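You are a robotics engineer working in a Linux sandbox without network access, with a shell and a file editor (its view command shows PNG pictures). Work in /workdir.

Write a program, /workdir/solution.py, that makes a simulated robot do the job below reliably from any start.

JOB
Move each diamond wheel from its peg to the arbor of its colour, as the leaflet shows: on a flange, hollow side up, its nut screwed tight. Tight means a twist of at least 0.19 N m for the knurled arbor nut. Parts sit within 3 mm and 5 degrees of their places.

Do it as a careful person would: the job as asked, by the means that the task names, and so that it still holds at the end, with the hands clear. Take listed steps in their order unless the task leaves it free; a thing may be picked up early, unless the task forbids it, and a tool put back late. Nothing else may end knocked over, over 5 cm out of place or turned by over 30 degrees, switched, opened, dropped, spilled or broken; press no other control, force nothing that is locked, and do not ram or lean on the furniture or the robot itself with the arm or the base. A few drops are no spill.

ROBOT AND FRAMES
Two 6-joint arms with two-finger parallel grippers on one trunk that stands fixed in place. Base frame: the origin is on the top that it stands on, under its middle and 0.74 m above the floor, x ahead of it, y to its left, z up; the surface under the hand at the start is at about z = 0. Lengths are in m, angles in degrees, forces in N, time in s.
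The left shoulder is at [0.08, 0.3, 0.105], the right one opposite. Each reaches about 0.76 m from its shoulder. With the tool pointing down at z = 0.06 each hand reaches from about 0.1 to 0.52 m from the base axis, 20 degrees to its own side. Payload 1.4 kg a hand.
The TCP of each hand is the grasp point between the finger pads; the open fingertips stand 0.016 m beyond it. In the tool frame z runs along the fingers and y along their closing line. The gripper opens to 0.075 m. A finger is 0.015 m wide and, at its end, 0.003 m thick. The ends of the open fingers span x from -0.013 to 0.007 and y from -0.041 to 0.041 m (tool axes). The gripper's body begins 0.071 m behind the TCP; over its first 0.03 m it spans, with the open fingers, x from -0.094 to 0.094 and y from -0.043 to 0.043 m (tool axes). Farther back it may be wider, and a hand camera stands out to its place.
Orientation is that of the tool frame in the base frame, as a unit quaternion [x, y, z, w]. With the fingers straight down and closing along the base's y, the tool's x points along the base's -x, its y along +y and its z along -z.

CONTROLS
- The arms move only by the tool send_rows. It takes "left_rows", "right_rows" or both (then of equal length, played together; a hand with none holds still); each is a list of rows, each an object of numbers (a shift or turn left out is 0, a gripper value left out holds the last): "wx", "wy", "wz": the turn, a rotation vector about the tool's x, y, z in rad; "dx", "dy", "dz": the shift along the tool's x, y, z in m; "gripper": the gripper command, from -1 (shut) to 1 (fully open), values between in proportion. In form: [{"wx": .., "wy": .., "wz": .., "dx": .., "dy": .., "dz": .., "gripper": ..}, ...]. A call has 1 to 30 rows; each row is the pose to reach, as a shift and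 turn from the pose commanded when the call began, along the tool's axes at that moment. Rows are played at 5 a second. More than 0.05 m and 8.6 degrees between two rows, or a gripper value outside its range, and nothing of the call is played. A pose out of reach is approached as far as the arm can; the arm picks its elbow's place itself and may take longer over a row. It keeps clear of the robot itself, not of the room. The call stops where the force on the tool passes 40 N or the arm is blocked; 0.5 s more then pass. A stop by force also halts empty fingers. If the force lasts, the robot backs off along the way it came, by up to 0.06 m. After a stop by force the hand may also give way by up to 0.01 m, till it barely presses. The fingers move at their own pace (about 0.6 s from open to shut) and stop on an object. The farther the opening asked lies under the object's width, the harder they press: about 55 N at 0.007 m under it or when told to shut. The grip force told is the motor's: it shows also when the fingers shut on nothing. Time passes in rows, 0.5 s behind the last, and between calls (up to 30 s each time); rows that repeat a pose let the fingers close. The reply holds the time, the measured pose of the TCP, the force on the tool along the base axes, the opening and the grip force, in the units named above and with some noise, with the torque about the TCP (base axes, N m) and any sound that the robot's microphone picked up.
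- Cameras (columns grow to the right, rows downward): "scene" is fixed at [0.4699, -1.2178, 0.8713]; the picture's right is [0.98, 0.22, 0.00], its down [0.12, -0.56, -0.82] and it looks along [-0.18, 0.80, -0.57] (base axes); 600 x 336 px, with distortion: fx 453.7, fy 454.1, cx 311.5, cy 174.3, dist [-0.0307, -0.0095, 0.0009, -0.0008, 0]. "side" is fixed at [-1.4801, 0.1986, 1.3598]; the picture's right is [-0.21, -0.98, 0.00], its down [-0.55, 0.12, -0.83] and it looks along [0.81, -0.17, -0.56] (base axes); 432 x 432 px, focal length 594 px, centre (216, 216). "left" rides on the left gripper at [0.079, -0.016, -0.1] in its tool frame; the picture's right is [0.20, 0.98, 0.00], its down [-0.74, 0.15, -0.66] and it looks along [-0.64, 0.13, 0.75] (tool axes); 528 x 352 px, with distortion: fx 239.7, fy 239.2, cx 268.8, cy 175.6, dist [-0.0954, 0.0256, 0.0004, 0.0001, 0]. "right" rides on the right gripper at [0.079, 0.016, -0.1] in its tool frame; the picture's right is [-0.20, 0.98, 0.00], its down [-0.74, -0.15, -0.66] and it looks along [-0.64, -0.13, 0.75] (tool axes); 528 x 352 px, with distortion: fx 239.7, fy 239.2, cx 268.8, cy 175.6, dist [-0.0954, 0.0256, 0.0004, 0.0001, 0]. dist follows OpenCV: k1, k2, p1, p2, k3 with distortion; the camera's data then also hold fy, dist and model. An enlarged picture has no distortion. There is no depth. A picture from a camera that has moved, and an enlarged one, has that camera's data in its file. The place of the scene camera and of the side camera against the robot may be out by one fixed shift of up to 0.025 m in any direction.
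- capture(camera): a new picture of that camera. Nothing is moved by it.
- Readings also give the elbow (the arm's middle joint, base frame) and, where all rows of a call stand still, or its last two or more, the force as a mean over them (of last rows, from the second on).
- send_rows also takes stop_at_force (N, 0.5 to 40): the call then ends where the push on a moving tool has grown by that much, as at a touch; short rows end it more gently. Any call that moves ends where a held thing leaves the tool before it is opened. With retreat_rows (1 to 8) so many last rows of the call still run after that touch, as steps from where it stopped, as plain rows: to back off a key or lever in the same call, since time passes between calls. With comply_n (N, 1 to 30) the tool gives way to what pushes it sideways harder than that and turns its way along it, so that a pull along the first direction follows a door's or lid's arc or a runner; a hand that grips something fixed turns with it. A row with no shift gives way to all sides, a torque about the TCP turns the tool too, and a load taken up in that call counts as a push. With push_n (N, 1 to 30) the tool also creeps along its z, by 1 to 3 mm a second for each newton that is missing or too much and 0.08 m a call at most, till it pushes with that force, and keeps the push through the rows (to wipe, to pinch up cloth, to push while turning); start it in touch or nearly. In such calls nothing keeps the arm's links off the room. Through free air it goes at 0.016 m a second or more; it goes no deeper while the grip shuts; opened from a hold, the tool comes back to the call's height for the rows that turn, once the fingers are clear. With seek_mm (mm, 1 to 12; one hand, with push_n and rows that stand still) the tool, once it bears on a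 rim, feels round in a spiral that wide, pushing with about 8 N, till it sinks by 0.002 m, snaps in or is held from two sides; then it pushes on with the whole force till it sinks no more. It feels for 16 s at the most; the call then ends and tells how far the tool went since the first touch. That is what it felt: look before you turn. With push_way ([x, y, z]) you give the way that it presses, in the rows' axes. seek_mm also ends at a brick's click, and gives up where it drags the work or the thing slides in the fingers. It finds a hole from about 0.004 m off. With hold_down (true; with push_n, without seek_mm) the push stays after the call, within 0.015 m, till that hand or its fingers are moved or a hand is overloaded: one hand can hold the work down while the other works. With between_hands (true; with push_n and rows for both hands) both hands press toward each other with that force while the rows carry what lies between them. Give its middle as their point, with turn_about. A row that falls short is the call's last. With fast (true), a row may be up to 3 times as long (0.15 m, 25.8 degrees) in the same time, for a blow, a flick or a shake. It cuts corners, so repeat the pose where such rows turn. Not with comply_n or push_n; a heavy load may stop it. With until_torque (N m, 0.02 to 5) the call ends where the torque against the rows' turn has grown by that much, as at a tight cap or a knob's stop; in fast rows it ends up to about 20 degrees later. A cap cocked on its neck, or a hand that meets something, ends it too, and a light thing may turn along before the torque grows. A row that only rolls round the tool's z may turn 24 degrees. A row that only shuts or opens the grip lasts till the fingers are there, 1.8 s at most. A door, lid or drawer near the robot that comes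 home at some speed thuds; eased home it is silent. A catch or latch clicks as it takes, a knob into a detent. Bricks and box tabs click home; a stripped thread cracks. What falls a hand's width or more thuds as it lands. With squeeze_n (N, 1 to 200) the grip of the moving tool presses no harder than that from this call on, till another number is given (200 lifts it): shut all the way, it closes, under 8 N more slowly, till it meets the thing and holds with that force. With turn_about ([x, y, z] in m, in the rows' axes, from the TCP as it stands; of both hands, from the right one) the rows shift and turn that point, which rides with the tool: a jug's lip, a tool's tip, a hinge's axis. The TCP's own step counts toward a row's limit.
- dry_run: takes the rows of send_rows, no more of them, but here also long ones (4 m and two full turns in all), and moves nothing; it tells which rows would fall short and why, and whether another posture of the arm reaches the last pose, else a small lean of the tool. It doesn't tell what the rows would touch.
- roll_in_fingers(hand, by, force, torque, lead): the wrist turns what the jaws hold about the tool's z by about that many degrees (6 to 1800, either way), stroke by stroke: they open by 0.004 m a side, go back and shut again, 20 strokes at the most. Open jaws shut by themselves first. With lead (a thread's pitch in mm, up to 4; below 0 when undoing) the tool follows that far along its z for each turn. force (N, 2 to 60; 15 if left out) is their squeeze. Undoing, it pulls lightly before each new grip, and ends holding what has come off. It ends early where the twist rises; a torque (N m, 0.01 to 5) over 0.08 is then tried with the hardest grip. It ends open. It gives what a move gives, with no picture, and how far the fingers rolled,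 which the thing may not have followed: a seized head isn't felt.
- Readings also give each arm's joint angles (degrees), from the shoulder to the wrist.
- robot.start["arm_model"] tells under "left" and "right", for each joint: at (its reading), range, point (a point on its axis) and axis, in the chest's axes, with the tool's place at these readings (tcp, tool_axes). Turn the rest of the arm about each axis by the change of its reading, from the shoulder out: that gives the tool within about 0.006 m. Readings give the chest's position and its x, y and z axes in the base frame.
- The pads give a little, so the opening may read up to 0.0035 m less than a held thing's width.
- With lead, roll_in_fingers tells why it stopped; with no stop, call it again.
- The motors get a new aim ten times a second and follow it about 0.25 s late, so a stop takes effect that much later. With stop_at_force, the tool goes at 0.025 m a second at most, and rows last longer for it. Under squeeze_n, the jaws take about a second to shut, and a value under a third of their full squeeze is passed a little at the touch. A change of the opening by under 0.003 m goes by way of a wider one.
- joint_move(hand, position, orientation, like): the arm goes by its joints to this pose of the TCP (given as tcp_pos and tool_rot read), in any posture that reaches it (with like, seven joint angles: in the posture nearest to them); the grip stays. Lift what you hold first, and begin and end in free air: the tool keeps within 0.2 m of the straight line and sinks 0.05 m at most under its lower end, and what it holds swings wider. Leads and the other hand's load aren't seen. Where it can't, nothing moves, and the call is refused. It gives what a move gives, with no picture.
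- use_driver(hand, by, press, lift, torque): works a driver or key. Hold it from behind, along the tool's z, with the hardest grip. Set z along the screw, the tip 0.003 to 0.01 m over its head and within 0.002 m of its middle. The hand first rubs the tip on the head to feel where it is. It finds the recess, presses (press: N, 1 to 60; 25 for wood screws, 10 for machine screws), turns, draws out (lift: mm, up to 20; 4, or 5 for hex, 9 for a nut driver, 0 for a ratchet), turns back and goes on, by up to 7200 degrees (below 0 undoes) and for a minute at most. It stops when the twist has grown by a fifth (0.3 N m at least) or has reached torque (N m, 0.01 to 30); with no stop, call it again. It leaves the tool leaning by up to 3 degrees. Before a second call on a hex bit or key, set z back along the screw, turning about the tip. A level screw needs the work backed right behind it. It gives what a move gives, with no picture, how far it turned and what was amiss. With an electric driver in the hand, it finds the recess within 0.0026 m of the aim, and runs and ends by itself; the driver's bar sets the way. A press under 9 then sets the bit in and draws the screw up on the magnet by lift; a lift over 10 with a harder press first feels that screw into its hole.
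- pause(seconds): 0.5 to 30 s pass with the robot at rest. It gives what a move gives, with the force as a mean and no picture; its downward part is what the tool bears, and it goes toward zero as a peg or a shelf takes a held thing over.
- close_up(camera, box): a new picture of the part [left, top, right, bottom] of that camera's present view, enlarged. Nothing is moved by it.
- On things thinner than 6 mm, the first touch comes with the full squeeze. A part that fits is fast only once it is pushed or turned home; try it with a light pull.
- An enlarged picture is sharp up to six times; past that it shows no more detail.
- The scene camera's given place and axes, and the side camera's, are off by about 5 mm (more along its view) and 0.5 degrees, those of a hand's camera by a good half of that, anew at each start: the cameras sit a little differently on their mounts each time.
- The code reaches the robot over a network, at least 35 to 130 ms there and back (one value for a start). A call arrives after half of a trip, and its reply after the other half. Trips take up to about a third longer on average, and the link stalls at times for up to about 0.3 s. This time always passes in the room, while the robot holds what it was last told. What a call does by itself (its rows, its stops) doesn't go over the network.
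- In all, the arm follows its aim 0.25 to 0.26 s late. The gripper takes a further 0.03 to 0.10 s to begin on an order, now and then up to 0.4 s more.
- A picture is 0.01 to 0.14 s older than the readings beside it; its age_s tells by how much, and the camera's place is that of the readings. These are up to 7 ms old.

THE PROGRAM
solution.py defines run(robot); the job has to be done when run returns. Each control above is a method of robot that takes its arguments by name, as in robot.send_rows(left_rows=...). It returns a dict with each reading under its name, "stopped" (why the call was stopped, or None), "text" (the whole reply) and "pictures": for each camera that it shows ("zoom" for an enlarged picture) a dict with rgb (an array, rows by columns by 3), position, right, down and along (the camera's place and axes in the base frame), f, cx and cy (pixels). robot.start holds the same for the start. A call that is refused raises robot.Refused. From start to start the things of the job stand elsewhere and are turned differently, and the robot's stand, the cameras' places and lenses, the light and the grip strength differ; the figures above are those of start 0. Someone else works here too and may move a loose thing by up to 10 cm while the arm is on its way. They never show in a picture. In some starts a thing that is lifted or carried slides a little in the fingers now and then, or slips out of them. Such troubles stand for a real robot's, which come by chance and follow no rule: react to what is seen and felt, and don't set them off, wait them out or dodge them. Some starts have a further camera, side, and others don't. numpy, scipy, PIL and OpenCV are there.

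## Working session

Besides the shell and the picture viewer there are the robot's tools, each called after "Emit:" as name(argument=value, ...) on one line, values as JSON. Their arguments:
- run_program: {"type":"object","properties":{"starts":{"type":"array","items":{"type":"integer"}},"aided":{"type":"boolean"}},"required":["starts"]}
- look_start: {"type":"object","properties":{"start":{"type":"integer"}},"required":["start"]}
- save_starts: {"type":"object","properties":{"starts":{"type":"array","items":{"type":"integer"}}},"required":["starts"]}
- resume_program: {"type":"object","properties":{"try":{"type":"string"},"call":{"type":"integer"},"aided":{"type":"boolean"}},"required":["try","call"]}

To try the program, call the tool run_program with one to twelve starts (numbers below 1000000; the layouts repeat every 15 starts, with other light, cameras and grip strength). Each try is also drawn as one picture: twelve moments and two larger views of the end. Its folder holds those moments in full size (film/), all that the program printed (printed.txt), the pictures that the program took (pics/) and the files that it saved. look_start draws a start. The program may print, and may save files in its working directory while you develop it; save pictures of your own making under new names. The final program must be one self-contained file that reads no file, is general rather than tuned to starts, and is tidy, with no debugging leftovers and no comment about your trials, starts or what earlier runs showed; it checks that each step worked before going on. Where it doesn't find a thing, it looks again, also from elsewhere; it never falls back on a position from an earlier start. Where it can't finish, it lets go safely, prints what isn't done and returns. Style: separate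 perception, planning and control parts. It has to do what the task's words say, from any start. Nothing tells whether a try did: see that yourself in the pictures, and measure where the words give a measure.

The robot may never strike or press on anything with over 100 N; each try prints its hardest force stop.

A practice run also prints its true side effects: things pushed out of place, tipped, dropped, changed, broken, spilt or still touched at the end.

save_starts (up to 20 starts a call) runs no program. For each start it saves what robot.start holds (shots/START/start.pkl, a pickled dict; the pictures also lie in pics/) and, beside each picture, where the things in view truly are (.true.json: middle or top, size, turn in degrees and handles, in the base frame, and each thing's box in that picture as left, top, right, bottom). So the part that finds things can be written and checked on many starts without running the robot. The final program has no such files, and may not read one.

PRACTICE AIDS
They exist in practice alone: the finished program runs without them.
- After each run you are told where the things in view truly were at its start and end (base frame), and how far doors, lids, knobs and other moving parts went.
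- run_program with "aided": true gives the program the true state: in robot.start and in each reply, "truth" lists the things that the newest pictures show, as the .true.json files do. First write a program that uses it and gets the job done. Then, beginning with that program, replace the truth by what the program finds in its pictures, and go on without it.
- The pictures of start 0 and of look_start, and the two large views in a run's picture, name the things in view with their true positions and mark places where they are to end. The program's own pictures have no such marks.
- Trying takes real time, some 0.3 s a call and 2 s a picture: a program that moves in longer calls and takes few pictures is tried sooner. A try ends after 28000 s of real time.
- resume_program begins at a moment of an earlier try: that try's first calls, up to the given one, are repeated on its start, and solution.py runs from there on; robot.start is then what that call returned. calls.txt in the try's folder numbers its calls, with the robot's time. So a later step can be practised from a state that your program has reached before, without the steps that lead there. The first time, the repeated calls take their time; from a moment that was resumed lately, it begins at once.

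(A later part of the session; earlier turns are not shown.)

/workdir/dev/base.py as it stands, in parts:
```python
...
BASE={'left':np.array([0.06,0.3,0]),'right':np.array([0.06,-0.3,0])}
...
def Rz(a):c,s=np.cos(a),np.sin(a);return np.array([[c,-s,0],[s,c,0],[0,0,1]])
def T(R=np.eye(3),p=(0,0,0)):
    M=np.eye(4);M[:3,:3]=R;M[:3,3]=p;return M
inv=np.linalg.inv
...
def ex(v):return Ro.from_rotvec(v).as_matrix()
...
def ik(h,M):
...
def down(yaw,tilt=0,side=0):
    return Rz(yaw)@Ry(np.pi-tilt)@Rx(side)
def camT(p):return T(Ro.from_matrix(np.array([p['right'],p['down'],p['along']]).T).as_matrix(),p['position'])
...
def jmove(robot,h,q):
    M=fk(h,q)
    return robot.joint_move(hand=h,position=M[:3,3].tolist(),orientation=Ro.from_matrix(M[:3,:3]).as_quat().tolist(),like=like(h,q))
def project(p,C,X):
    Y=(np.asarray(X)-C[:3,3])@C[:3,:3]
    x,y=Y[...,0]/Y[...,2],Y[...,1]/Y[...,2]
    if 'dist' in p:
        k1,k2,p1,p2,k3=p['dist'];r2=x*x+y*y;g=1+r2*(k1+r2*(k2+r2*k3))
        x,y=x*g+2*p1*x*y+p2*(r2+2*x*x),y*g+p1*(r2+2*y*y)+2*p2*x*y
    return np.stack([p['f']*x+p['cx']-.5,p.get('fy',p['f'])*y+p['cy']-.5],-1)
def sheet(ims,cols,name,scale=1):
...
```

Emit:
run_program(starts=[13,10], aided=true)

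```text
start 13: the program ran to its end; ended at 119 s after 150 calls; force stops 0; side effects: none; picture: runs/005_start13/film.png
truly, at the start (base frame, m): backing flange middle [0.15, 0.049, 0.007], turned -106.0 degrees; green diamond wheel middle [0.449, -0.053, 0.038], turned -45.0 degrees; backing flange middle [0.229, -0.236, 0.007], turned -172.0 degrees; red diamond wheel middle [0.54, -0.144, 0.038], turned -44.0 degrees; backing flange middle [0.264, 0.127, 0.007], turned -139.0 degrees; blue diamond wheel middle [0.357, 0.039, 0.038], turned -45.0 degrees; knurled arbor nut middle [0.427, -0.373, 0.022], turned -38.0 degrees; knurled arbor nut middle [0.518, -0.365, 0.022], turned -60.0 degrees; knurled arbor nut middle [0.634, -0.28, 0.022], turned 27.0 degrees; clamp disc middle [0.679, -0.445, 0.013], turned -5.0 degrees; wheel magazine leaflet middle [0.572, 0.087, 0.133], turned -43.0 degrees; grinding segment middle [0.73, -0.578, 0.049], turned 45.0 degrees; grinding segment middle [0.758, -0.55, 0.049], turned 45.0 degrees
truly, at the end (base frame, m): backing flange middle [0.15, 0.049, 0.007], turned -106.0 degrees; green diamond wheel middle [0.449, -0.053, 0.038], turned -45.0 degrees; backing flange middle [0.229, -0.236, 0.007], turned -172.0 degrees; red diamond wheel middle [0.54, -0.144, 0.038], turned -44.0 degrees; backing flange middle [0.264, 0.127, 0.007], turned -139.0 degrees; blue diamond wheel middle [0.357, 0.039, 0.038], turned -45.0 degrees; knurled arbor nut middle [0.427, -0.373, 0.022], turned -38.0 degrees; knurled arbor nut middle [0.518, -0.365, 0.022], turned -60.0 degrees; knurled arbor nut middle [0.634, -0.28, 0.022], turned 27.0 degrees; clamp disc middle [0.679, -0.445, 0.013], turned -5.0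 degrees; wheel magazine leaflet middle [0.572, 0.087, 0.133], turned -43.0 degrees; grinding segment middle [0.73, -0.578, 0.049], turned 45.0 degrees; grinding segment middle [0.758, -0.55, 0.049], turned 45.0 degrees; grinding segment middle [0.813, -0.495, 0.049], turned 45.0 degrees; segment holder middle [0.799, -0.509, 0.011], turned -45.0 degrees; grinding segment middle [0.84, -0.468, 0.049], turned 45.0 degrees

start 10: the program ran to its end; ended at 121 s after 150 calls; force stops 0; side effects: none; picture: runs/005_start10/film.png
truly, at the start (base frame, m): backing flange middle [0.11, -0.019, 0.007], turned -15.0 degrees; green diamond wheel middle [0.414, -0.088, 0.038], turned -45.0 degrees; backing flange middle [0.2, 0.182, 0.007], turned 158.0 degrees; red diamond wheel middle [0.506, -0.18, 0.038], turned -45.0 degrees; backing flange middle [0.143, -0.145, 0.007], turned -176.0 degrees; blue diamond wheel middle [0.322, 0.004, 0.038], turned -45.0 degrees; knurled arbor nut middle [0.239, -0.286, 0.022], turned -133.0 degrees; knurled arbor nut middle [0.619, -0.327, 0.022], turned -89.0 degrees; knurled arbor nut middle [0.497, -0.423, 0.022], turned -10.0 degrees; wheel magazine leaflet middle [0.572, -0.004, 0.133], turned -46.0 degrees; clamp disc middle [0.643, -0.481, 0.013], turned -5.0 degrees; grinding segment middle [0.695, -0.613, 0.049], turned 45.0 degrees
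truly, at the end (base frame, m): backing flange middle [0.11, -0.019, 0.007], turned -15.0 degrees; green diamond wheel middle [0.414, -0.088, 0.038], turned -45.0 degrees; backing flange middle [0.2, 0.182, 0.007], turned 158.0 degrees; red diamond wheel middle [0.506, -0.18, 0.038], turned -45.0 degrees; backing flange middle [0.143, -0.145, 0.007], turned -176.0 degrees; blue diamond wheel middle [0.322, 0.004, 0.038], turned -45.0 degrees; knurled arbor nut middle [0.239, -0.286, 0.022], turned -133.0 degrees; knurled arbor nut middle [0.619, -0.327, 0.022], turned -89.0 degrees; knurled arbor nut middle [0.497, -0.423, 0.022], turned -10.0 degrees; clamp disc middle [0.643, -0.481, 0.013], turned -5.0 degrees; wheel magazine leaflet middle [0.572, -0.004, 0.133], turned -46.0 degrees; grinding segment middle [0.695, -0.613, 0.049], turned 45.0 degrees; grinding segment middle [0.777, -0.531, 0.049], turned 45.0 degrees; segment holder middle [0.764, -0.544, 0.011], turned -45.0 degrees; grinding segment middle [0.805, -0.503, 0.049], turned 45.0 degrees; grinding segment middle [0.833, -0.476, 0.049], turned 45.0 degrees
```

```bash
cd /workdir; cat > t.py <<'E'
import sys;sys.path.insert(0,'dev')
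from base import *
st,log=pickle.load(open('runs/005_start13/log.pkl','rb'))
ims=[]
a=np.linspace(0,6.28,40)
for l in log[:9]:
    p=l['pic'];im=p['rgb'].copy()
    for t in st['truth']:
        if 'diamond' in t['name']:
            for u in project(p,camT(p),np.c_[t['centre'][0]+.0375*np.cos(a),t['centre'][1]+.0375*np.sin(a),a*0+.052]):cv2.circle(im,tuple(np.int32(u.round())),0,(255,255,0),-1)
    ims.append(im)
sheet(ims,3,'v/a.png')
E
python3 t.py
```

```text
(no output)
```

View /workdir/v/a.png

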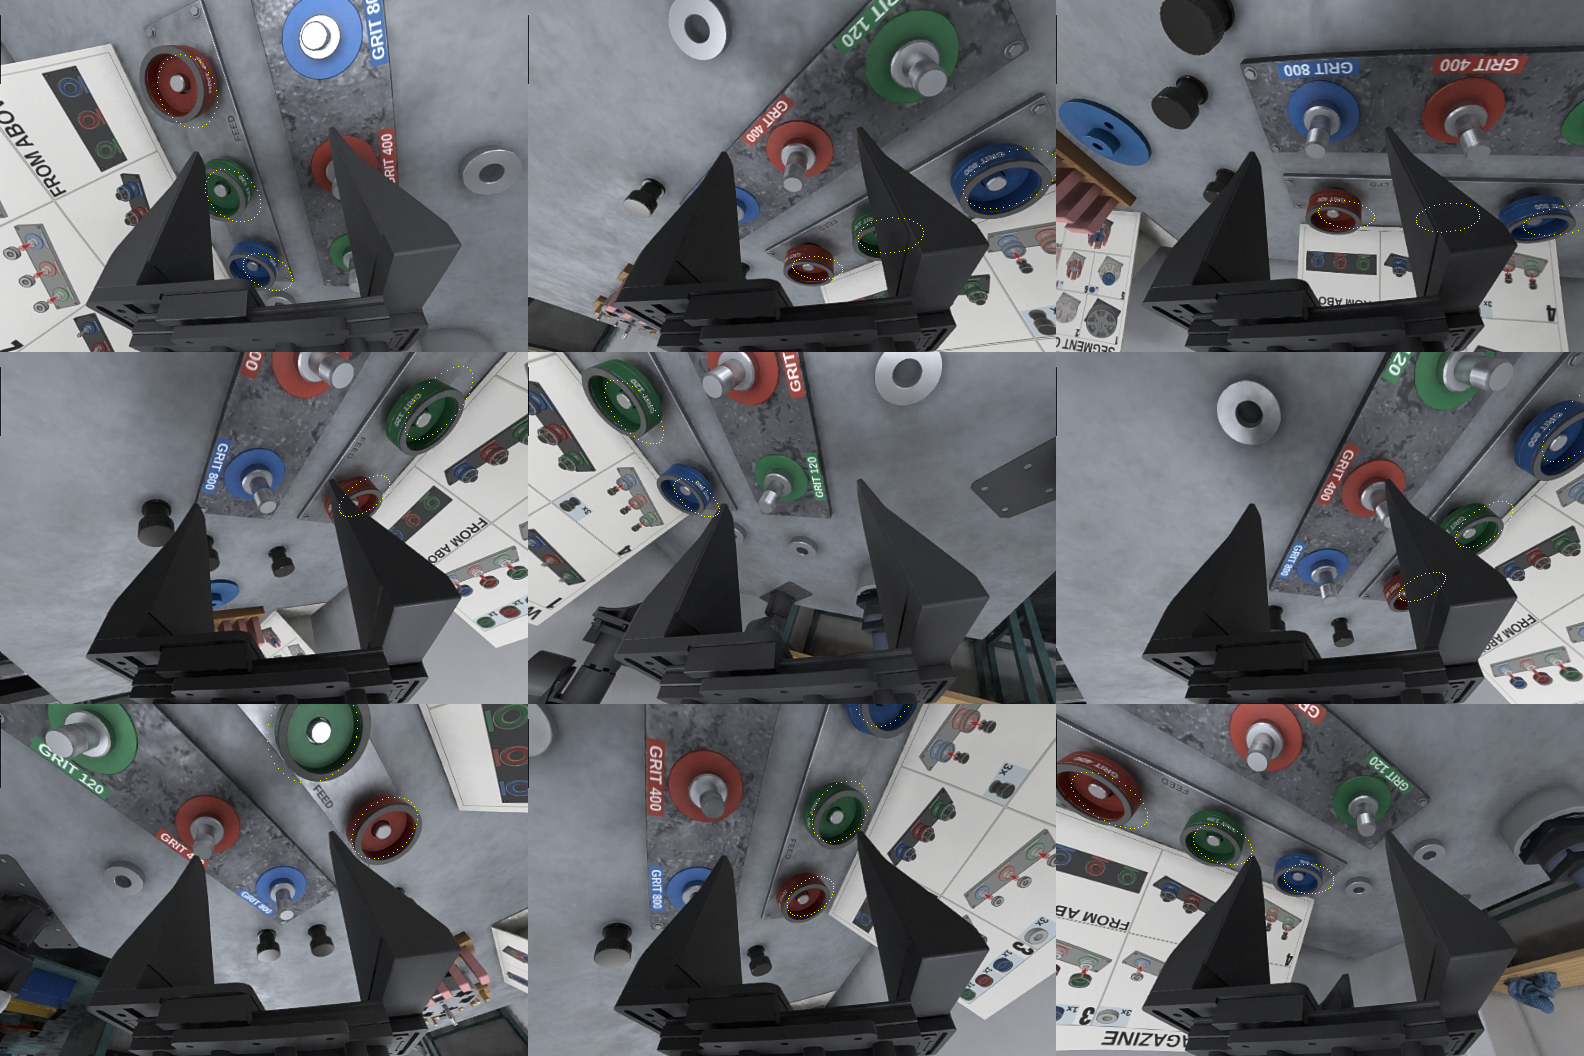

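```bash
cd /workdir; cat > solution.py <<'E'
import sys;sys.path.insert(0,'/workdir/dev')
from base import *
def run(robot):
    h='right';log=[]
    def go(p,tilt=0,roll=0,side=0):
        d=np.array(p)-BASE[h];q=ik(h,T(down(np.arctan2(d[1],d[0]),np.radians(tilt),np.radians(side))@Rz(np.radians(roll)),p));print(np.degrees(q))
        jmove(robot,h,q);return q,robot.pause(seconds=0.5)
    def look(qr,targets,cam=h):
        pic=robot.capture(camera=cam)['pictures'][cam];Z=[]
        for X,rad in targets:
            u=project(pic,camT(pic),X);s=pic['f']*rad/((X-pic['position'])@pic['along'])
            b=[max(0,u[0]-s),max(0,u[1]-s),min(527,u[0]+s),min(335,u[1]+s)]
            try:Z.append(robot.close_up(camera=cam,box=[int(x) for x in b])['pictures']['zoom'])
            except robot.Refused as e:print(e,b)
        log.append(dict(q=qr[0],r=qr[1],pic=pic,zoom=Z))
    A=np.array([0.357,-0.145,0.04]);W=np.array([.449,-.053,.035]);N=np.array([.427,-.373,.022]);F=np.array([.229,-.236,.007])
    look(go([0.36,-0.145,0.1]),[(A,.05),(W,.06)])
    look(go([0.30,-0.18,0.07],35),[(A,.05),(W,.06)])
    look(go([0.43,-0.07,0.1],5),[(W,.06)])
    look(go([0.42,-0.373,0.08],0),[(N,.04)])
    qr=go([0.39,-0.37,0.07],35);look(qr,[(N,.04)])
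    look(go([0.25,-0.23,0.05],0),[(F,.04)])
    for roll in (0,90,-60):
        qr=go([0.3,-0.12,0.15],0,roll);look(qr,[(np.array([.3,-.12,.27]),.2),(np.array([.3,-.12,.18]),.07)],'scene');look(qr,[(np.array([.3,-.12,.27]),.2)],'side')
    pickle.dump((robot.start,log),open('log.pkl','wb'))
E
```

```text
(no output)
```

Emit:
run_program(starts=[13], aided=true)

```text
start 13: the program ran to its end; ended at 24 s after 47 calls; force stops 1, the hardest at 40 N; side effects: none; picture: runs/006_start13/film.png
truly, at the start (base frame, m): backing flange middle [0.15, 0.049, 0.007], turned -106.0 degrees; green diamond wheel middle [0.449, -0.053, 0.038], turned -45.0 degrees; backing flange middle [0.229, -0.236, 0.007], turned -172.0 degrees; red diamond wheel middle [0.54, -0.144, 0.038], turned -44.0 degrees; backing flange middle [0.264, 0.127, 0.007], turned -139.0 degrees; blue diamond wheel middle [0.357, 0.039, 0.038], turned -45.0 degrees; knurled arbor nut middle [0.427, -0.373, 0.022], turned -38.0 degrees; knurled arbor nut middle [0.518, -0.365, 0.022], turned -60.0 degrees; knurled arbor nut middle [0.634, -0.28, 0.022], turned 27.0 degrees; clamp disc middle [0.679, -0.445, 0.013], turned -5.0 degrees; wheel magazine leaflet middle [0.572, 0.087, 0.133], turned -43.0 degrees; grinding segment middle [0.73, -0.578, 0.049], turned 45.0 degrees; grinding segment middle [0.758, -0.55, 0.049], turned 45.0 degrees
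truly, at the end (base frame, m): backing flange middle [0.15, 0.049, 0.007], turned -106.0 degrees; green diamond wheel middle [0.449, -0.053, 0.038], turned -45.0 degrees; backing flange middle [0.229, -0.236, 0.007], turned -172.0 degrees; red diamond wheel middle [0.54, -0.144, 0.038], turned -44.0 degrees; backing flange middle [0.264, 0.127, 0.007], turned -139.0 degrees; blue diamond wheel middle [0.357, 0.039, 0.038], turned -45.0 degrees; knurled arbor nut middle [0.427, -0.373, 0.022], turned -38.0 degrees; knurled arbor nut middle [0.518, -0.365, 0.022], turned -60.0 degrees; knurled arbor nut middle [0.634, -0.28, 0.022], turned 27.0 degrees; wheel magazine leaflet middle [0.572, 0.087, 0.133], turned -43.0 degrees
[27.3239 24.5012 80.3789 75.1199 -0.     -0.    ]
[ 26.5651 -22.03   139.0015  28.0285  -0.      -0.    ]
[31.866  47.0136 43.4026 84.5838  0.     -0.    ]
[-11.4629  31.8334  73.97    74.1966   0.       0.    ]
[-11.9761  -5.4445 126.6766  23.7679   0.      -0.    ]
[ 20.2249  -2.8819 124.7429  58.1389  -0.      -0.    ]
[36.8699 16.2274 80.2868 83.4858 -0.     -0.    ]
[28.526   6.9716 91.5001 81.5283 -0.     81.6561]
[ 43.6188  11.6767  85.9934  82.3299   0.     -53.2511]
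```

```bash
cd /workdir; cat > t.py <<'E'
import sys;sys.path.insert(0,'dev')
from base import *
st,log=pickle.load(open('runs/006_start13/log.pkl','rb'))
sheet([z['rgb'] for l in log[:6] for z in l['zoom']],3,'v/a.png',1.15)
sheet([z['rgb'] for l in log[6:] for z in l['zoom']],3,'v/b.png')
E
python3 t.py
```

```text
(no output)
```

View /workdir/v/a.png

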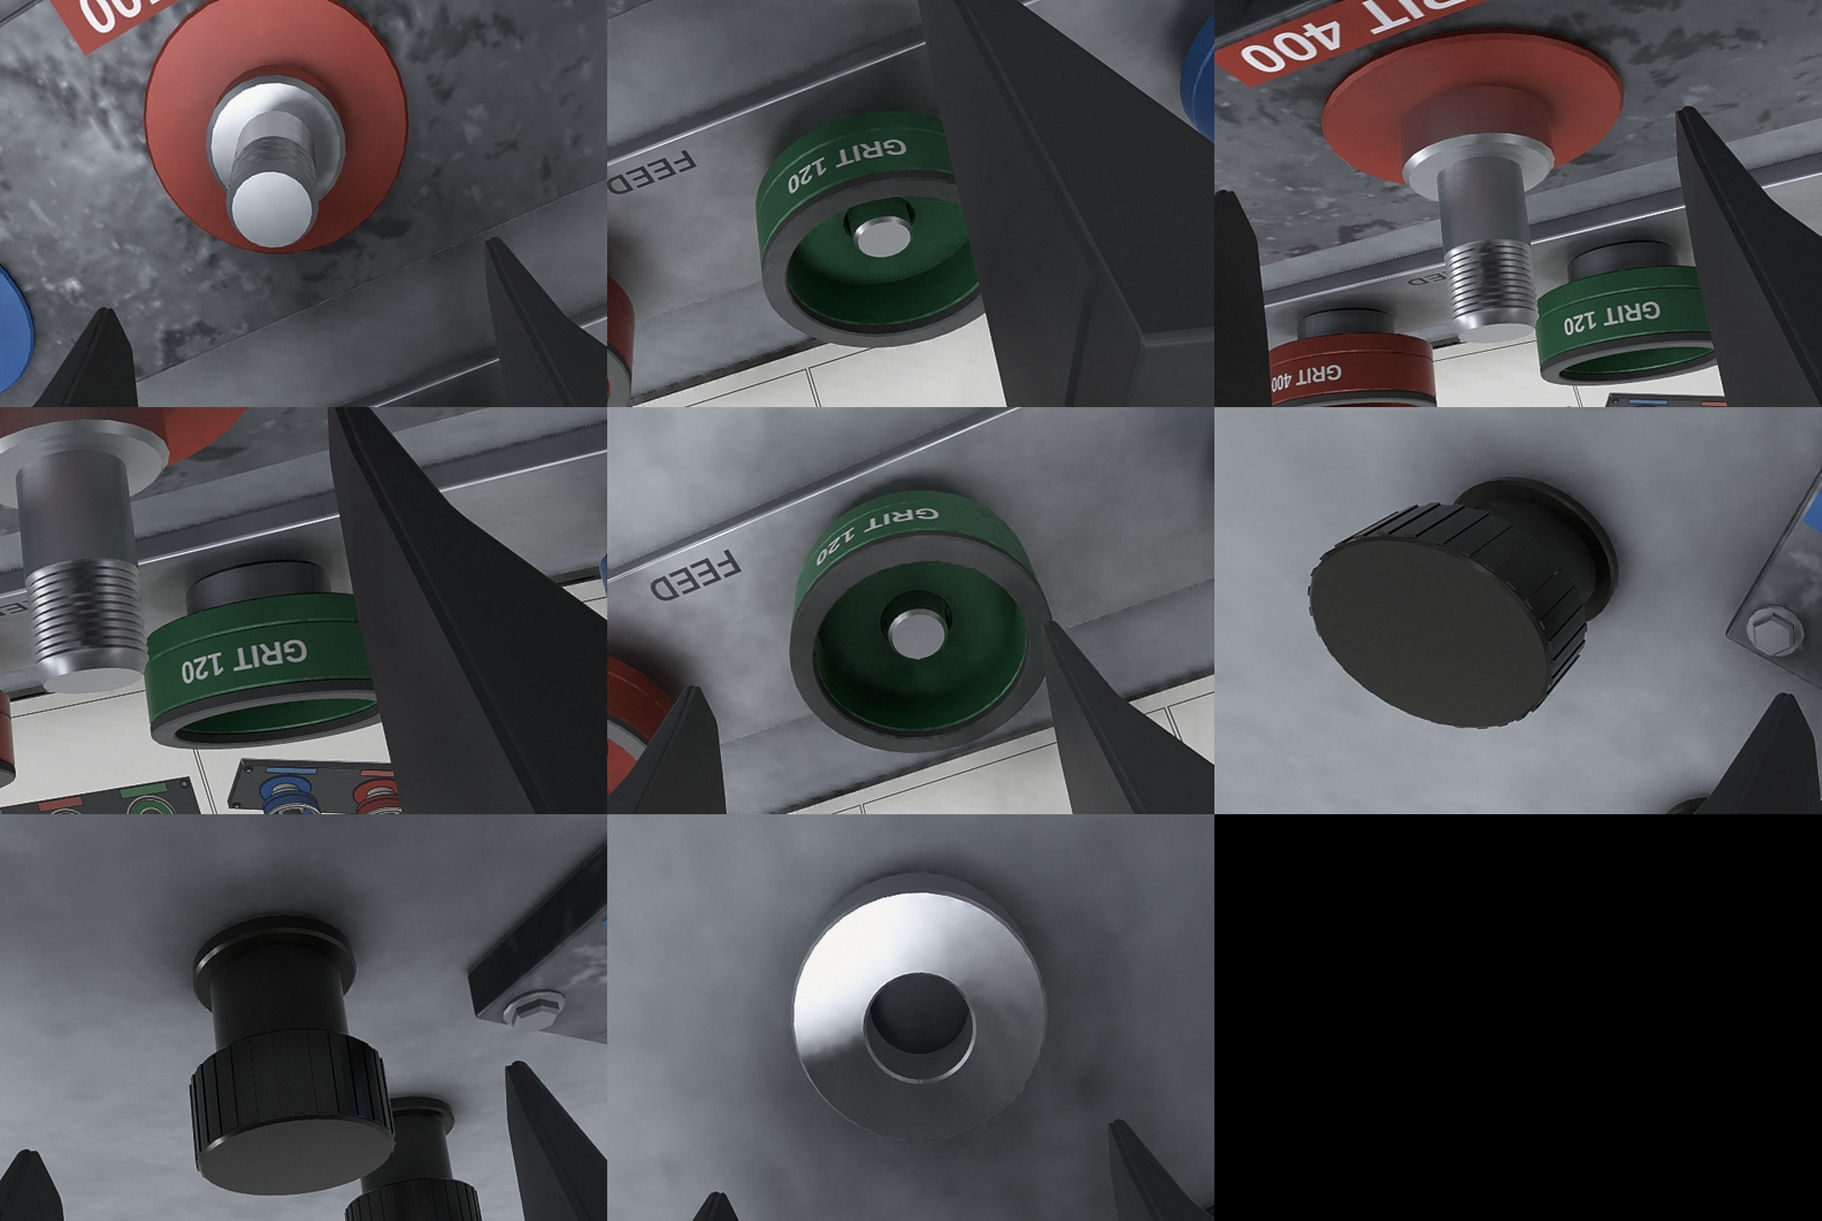

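View /workdir/v/b.png

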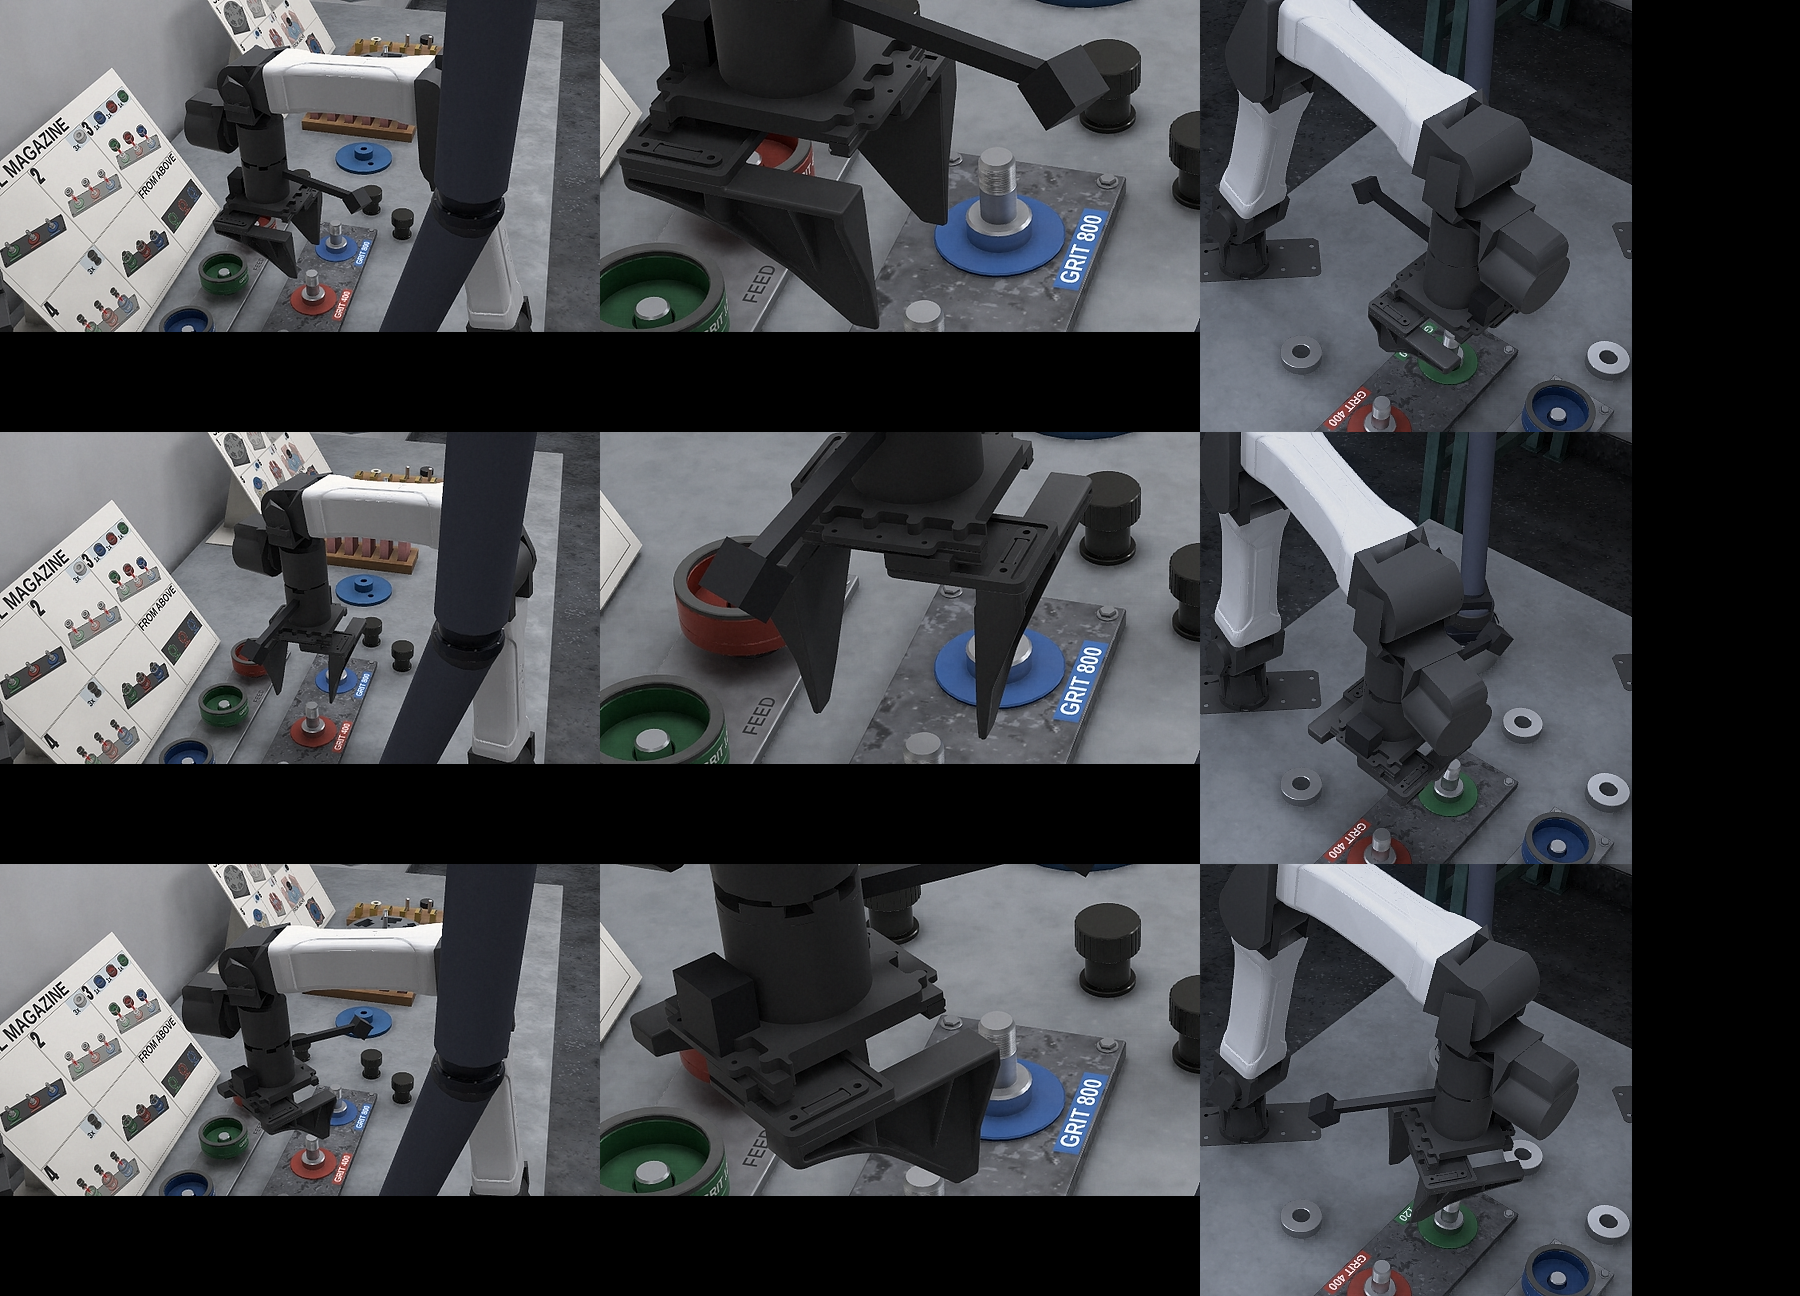

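```bash
cd /workdir; cat > dev/fit0.py <<'E'
from base import *
from scipy.optimize import least_squares
from scipy.ndimage import map_coordinates
COL={'red':0,'green':1,'blue':2}
def colourness(rgb):
    f=cv2.GaussianBlur(rgb.astype(np.float32),(0,0),0.6);f=f/np.median(f.reshape(-1,3)/(f.reshape(-1,3).mean(1,keepdims=True)+1),0)
    return np.dstack([(f[...,i]-np.maximum(f[...,(i+1)%3],f[...,(i+2)%3]))/(f[...,i]+25) for i in range(3)])
def hidden(X,eye,tubes,eps=4e-4):
    D=eye-X;out=np.zeros(len(X),bool)
    for cx,cy,ri,ro,z0,z1 in tubes:
        ta=np.clip((z0+eps-X[:,2])/D[:,2],0,1);tb=np.clip((z1-eps-X[:,2])/D[:,2],0,1);ta,tb=np.minimum(ta,tb),np.maximum(ta,tb)
        P=X[:,:2]-[cx,cy];d=D[:,:2];tm=np.clip(-(P*d).sum(1)/(d*d).sum(1),ta,tb)
        r=lambda t:np.linalg.norm(P+d*t[:,None],axis=1)
        out|=(tb>ta)&(r(tm)<ro-eps)&(np.maximum(r(ta),r(tb))>ri+eps)
    return out
D0=dict(av=-0.13,au=0.0,sp=0.13,dr=0.035,dz=0.014,pz=0.012,sr=0.017,sz=0.028,tr=0.0085,tz=0.07,rr=0.01,wi=0.0305,wo=0.0375,gr=0.007,gz=0.044,wf=0.032,wb=0.011,wc=0.049)
a=np.linspace(0,2*np.pi,72,endpoint=False);U=np.c_[np.cos(a),np.sin(a),0*a];Tn=np.c_[-np.sin(a),np.cos(a),0*a]
def model(d,eye):
    X=[];Tt=[];K=[];N=[]
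    def circ(n,c,r,z,k=-1,side=0):
        s=side*(U@(eye-[*c,0])-r)>=0
        X.append(U*r+[*c,z]);Tt.append(Tn);K.append(np.where(s,k,-9));N.extend([n]*len(U))
    def sil(n,c,r,z0,z1):
        e=eye[:2]-c;b=np.arctan2(e[1],e[0]);w=np.arccos(min(r/np.hypot(*e),1))
        for s in(1,-1):
            z=np.linspace(z0,z1,8);X.append(np.c_[c[0]+r*np.cos(b+s*w)+0*z,c[1]+r*np.sin(b+s*w)+0*z,z]);Tt.append(np.tile([0,0,1.],(8,1)));K.append(np.full(8,-1));N.extend([n]*8)
    tubes=[]
    for i,k in zip((-1,0,1),(1,0,2)):
        c=np.array([d['au']+i*d['sp'],d['av']])
        circ('disc',c,d['dr'],d['dz'],k,-1);circ('disc',c,d['dr'],d['dz']-.002,k,1);circ('sh',c,d['sr'],d['sz'],-1,-1);circ('top',c,d['tr'],d['tz']);sil('stud',c,d['rr'],.032,.066);sil('sh',c,d['sr'],.016,.026)
        tubes+=[(*c,-1,d['sr'],.014,d['sz']),(*c,-1,d['rr'],.014,d['tz']-.001)]
    for i,k in zip((-1,0,1),(2,1,0)):
        c=np.array([i*.13,0])
        circ('wo',c,d['wo'],.052,-1,-1);circ('wc',c,d['wo'],d['wc'],k,1);circ('wbot',c,d['wo'],.024,k,1);circ('wi',c,d['wi'],.052,k,1);circ('wi',c,d['wi'],d['wc'],k,-1);circ('peg',c,d['gr'],d['gz']);circ('bore',c,d['wb'],d['wf']);sil('wo',c,d['wo'],.026,.05)
        tubes+=[(*c,d['wi'],d['wo'],.024,.052),(*c,-1,d['wo'],.024,d['wf']),(*c,-1,.008,0,d['gz']-.001)]
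    return np.vstack(X),np.vstack(Tt),np.concatenate(K),np.array(N),tubes
def measure(v,d,w,use=None):
    p,C=v['p'],v['C'];X,Tt,K,N,tubes=model(d,C[:3,3])
    uv=project(p,C,X);t=project(p,C,X+Tt*1e-4)-uv;t/=np.linalg.norm(t,axis=1,keepdims=True);n=np.c_[-t[:,1],t[:,0]]
    H,W=p['rgb'].shape[:2]
    g=(K>-9)&~hidden(X,C[:3,3],tubes)&(uv.min(1)>4)&(uv[:,0]<W-5)&(uv[:,1]<H-5)&((X-C[:3,3])@C[:3,2]>.03)
    if use:g&=np.isin(N,use)
    if v.get('mask') is not None:g&=~v['mask'][np.clip(uv[:,1],0,H-1).astype(int),np.clip(uv[:,0],0,W-1).astype(int)]
    i=np.nonzero(g)[0];s=np.arange(-w-1,w+1.1,.5);P=uv[i,None]+s[None,:,None]*n[i,None]
    sm=lambda im:np.stack([map_coordinates(im[...,c],[P[...,1],P[...,0]],order=1,mode='nearest') for c in range(3)],-1)
    A=sm(v['f']);B=sm(v['c'])[np.arange(len(i)),:,np.maximum(K[i],0)]
    G=np.linalg.norm(A[:,2:]-A[:,:-2],axis=2);G=np.where(K[i,None]>=0,np.abs(B[:,2:]-B[:,:-2])*150,G)
    j=np.argmax((G*np.exp(-(s[1:-1]/w)**2))[:,1:-1],1)+1;r=np.arange(len(i));g0,g1,g2=G[r,j-1],G[r,j],G[r,j+1]
    off=s[1:-1][j]+.25*(g0-g2)/np.minimum(g0-2*g1+g2,-1e-6);k=(g1>6)&(g1>=g0)&(g1>=g2)
    return i[k],n[i][k],(uv[i]+off[:,None]*n[i])[k],N[i][k]
def upd(C,x):return C@T(ex(x[:3]),x[3:6])
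def refine(v,d,ws,use=None):
    for w in ws:
        i,n,m,_=measure(v,d,w,use);X=model(d,v['C'][:3,3])[0][i]
        s=least_squares(lambda x:np.r_[((project(v['p'],upd(v['C'],x),X)-m)*n).sum(1),x[3:]/.01],np.zeros(6),loss='cauchy',f_scale=w/4)
        v['C']=upd(v['C'],s.x)
    v['n']=len(i);v['err']=np.median(np.abs(s.fun))
def view(p,C,mask=None):return dict(p=p,C=C,f=cv2.GaussianBlur(p['rgb'].astype(np.float32),(0,0),.6),c=colourness(p['rgb']),mask=mask)
def coarse(v,d):
    # rotation search on colour
    p=v['p'];X=[];K=[];tubes=model(d,v['C'][:3,3])[4]
    for i,k in zip((-1,0,1),(1,0,2)):
        for r,s in((.022,1),(.031,1),(.039,-1)):X.append(U[::3]*r+[i*.13,d['av'],.014]);K+=[(k,s)]*24
    for i,k in zip((-1,0,1),(2,1,0)):
        for r,z,s in((.02,.033,1),(.029,.04,1),(.038,.03,1),(.038,.043,1),(.034,.052,-1)):X.append(U[::3]*r+[i*.13,0,z]);K+=[(k,s)]*24
    X=np.vstack(X);K=np.array(K);g=~hidden(X,v['C'][:3,3],tubes);X,K=X[g],K[g];H,W=p['rgb'].shape[:2]
    c=cv2.GaussianBlur((v['c']>.12).astype(np.float32),(0,0),1.5)
    def sc(C):
        uv=project(p,C,X).round().astype(int);g=(uv.min(1)>=0)&(uv[:,0]<W)&(uv[:,1]<H);return (c[uv[g,1],uv[g,0],K[g,0]]*K[g,1]).sum()
    rng=np.random.default_rng(0);best=sc(v['C'])
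    for s in np.geomspace(1,.1,1200):
        C=upd(v['C'],rng.normal(size=6)*s*[.03,.03,.03,.003,.003,.003]);x=sc(C)
        if x>best:best=x;v['C']=C
if __name__=='__main__':
    V=[]
    for run in ['005_start13','005_start10']:
        st,log=pickle.load(open(f'/workdir/runs/{run}/log.pkl','rb'))
        tr={t['name']:t for t in st['truth']};S=T(Rz(np.radians(-45)),tr['green diamond wheel']['centre'][:2]+[0])
        mask=cv2.dilate((np.percentile([l['pic']['rgb'].max(2) for l in log],80,axis=0)<85).astype(np.uint8),np.ones((9,9)))>0
        for l in log:
            v=view(l['pic'],inv(S)@camT(l['pic']),mask);v.update(S=S,r=l['r'],q=l['q'],run=run)
            coarse(v,D0);refine(v,D0,[8,5,3,2],['disc','wo','wc','wbot','wi']);V.append(v)
    print([(v['n'],round(v['err'],2)) for v in V][::3])
    for v in V:del v['f'],v['c']
    pickle.dump(V,open('/workdir/dev/V.pkl','wb'))
    ims=[]
    for v in V[:4]:
        im=cv2.resize(v['p']['rgb'],None,fx=1.7,fy=1.7);X,_,K,_,tb=model(D0,v['C'][:3,3])
        for u in project(v['p'],v['C'],X[(K>-9)&~hidden(X,v['C'][:3,3],tb)]):cv2.circle(im,tuple(np.int32((u+.5)*1.7)),0,(255,255,0),-1)
        ims.append(im)
    sheet(ims,2,'/workdir/v/a.png')
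E
cd dev; time python3 fit0.py | sed 's/np.float64//g'
```

```text
[(296, (0.23)), (193, (0.15)), (148, (0.28)), (200, (0.14)), (221, (0.2)), (142, (0.36)), (99, (0.32)), (295, (0.18)), (310, (0.22)), (189, (0.4)), (200, (0.28)), (207, (0.34)), (143, (0.2)), (153, (0.19)), (251, (0.34)), (185, (0.23)), (335, (0.21)), (305, (0.25)), (234, (0.2)), (176, (0.38)), (207, (0.21)), (196, (0.18)), (222, (0.31)), (330, (0.23)), (283, (0.17)), (289, (0.2)), (202, (0.33)), (206, (0.22)), (343, (0.33)), (326, (0.2)), (269, (0.22)), (95, (0.36)), (246, (0.3)), (175, (0.24))]/workdir/dev/fit0.py:69: RuntimeWarning: invalid value encountered in cast
  uv=project(p,C,X).round().astype(int);g=(uv.min(1)>=0)&(uv[:,0]<W)&(uv[:,1]<H);return (c[uv[g,1],uv[g,0],K[g,0]]*K[g,1]).sum()

real	0m28.912s
user	0m27.826s
sys	0m0.980s
```

View /workdir/v/a.png

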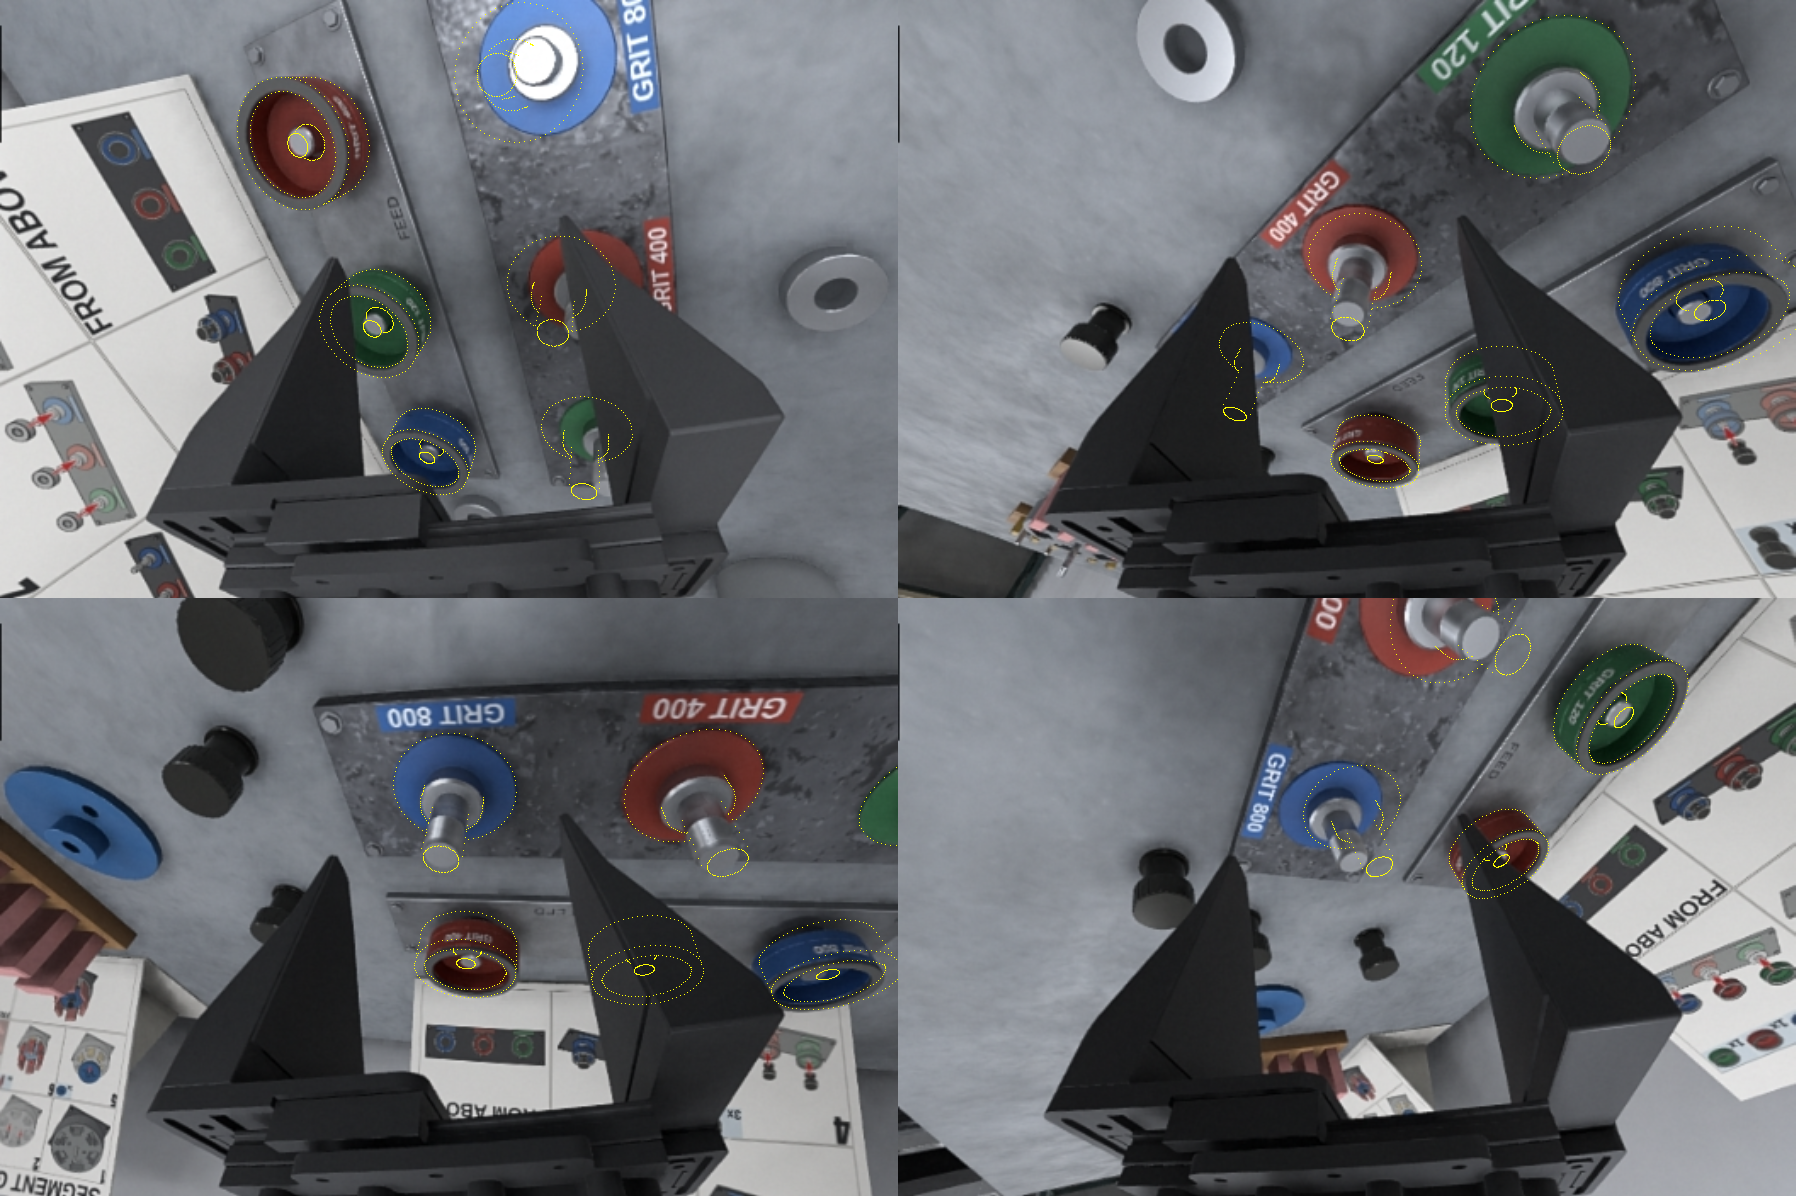

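```bash
cd /workdir/dev; sed -i 's/av=-0.13,/av=-0.141,/' fit0.py; python3 fit0.py >/dev/null 2>&1; cat > fit1.py <<'E'
from fit0 import *
def bundle(V,d,keys,w,use=None):
    Hs=np.zeros((len(keys),)*2);gs=np.zeros(len(keys));keep=[]
    for v in V:
        i,n,m,N=measure(v,d,w*v.get('k',1),use);eye=v['C'][:3,3]
        f=lambda dd,C:((project(v['p'],C,model(dd,eye)[0][i])-m)*n).sum(1)/v.get('k',1)**.5
        r=f(d,v['C']);A=np.array([(f({**d,k:d[k]+1e-5},v['C'])-r)/1e-5 for k in keys]).T
        B=np.array([(f(d,upd(v['C'],e*1e-5))-r)/1e-5 for e in np.eye(6)]).T
        W=1/(1+(r/(w/4))**2);Bi=inv(B.T*W@B+np.eye(6)*100);P=A.T*W@B@Bi
        Hs+=A.T*W@A-P@(B.T*W@A);gs+=A.T*W@r-P@(B.T*W@r);keep.append((A,B,W,r,Bi));v['err']=np.median(abs(r));v['in']=np.mean(abs(r)<.7);v['n']=len(r)
    x=-np.linalg.solve(Hs+np.eye(len(keys))*1e4,gs)
    for v,(A,B,W,r,Bi) in zip(V,keep):v['C']=upd(v['C'],-Bi@(B.T*W@(r+A@x)))
    for k,e in zip(keys,x):d[k]+=e
if __name__=='__main__':
    V=pickle.load(open('V.pkl','rb'))
    for v in V:v.update(view(v['p'],v['C'],v['mask']))
    d=dict(D0)
    for w in [5,4,3,3,2]:bundle(V,d,['av','au','sp','dr','dz'],w,['disc','wo','wc','wbot','wi'])
    for w in [4,3,3,2,2,2,2,2]:bundle(V,d,list(d),w)
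    print({k:round(float(x)*1e3,2) for k,x in d.items()})
    print(np.array([v['in'] for v in V]).round(2))
    for v in V:del v['f'],v['c']
    pickle.dump((V,d),open('V1.pkl','wb'))
E
time python3 fit1.py
```

```text
{'av': -145.15, 'au': 0.15, 'sp': 130.25, 'dr': 36.06, 'dz': 15.12, 'pz': 12.0, 'sr': 16.72, 'sz': 28.41, 'tr': 8.4, 'tz': 66.9, 'rr': 9.86, 'wi': 30.23, 'wo': 37.24, 'gr': 8.23, 'gz': 39.94, 'wf': 32.26, 'wb': 10.96, 'wc': 50.15}
[0.92 0.96 0.96 0.96 0.94 0.93 0.95 0.96 0.92 0.95 0.95 0.95 0.96 0.96 0.95 0.97 0.96 0.93 0.96 0.89 0.97 0.97 0.93 0.93 0.97 0.96 0.94 0.96 0.98 0.95 0.94 0.94 0.94
 0.92 0.96 0.96 0.95 0.98 0.95 0.94 0.92 0.94 0.96 0.95 0.96 0.96 0.97 0.95 0.94 0.93 0.95 0.97 0.96 0.95 0.94 0.93 0.94 0.96 0.95 0.93 0.93 0.97 0.96 0.97 0.95 0.97
 0.94 0.95 0.95 0.94 0.95 0.93 0.96 0.96 0.98 0.95 0.96 0.93 0.94 0.95 0.94 0.96 0.93 0.97 0.95 0.93 0.94 0.92 0.95 0.95 0.93 0.96 0.97 0.93 0.97 0.93 0.92 0.98 0.93
 0.95]
real	1m10.575s
user	1m9.827s
sys	0m0.892s
```

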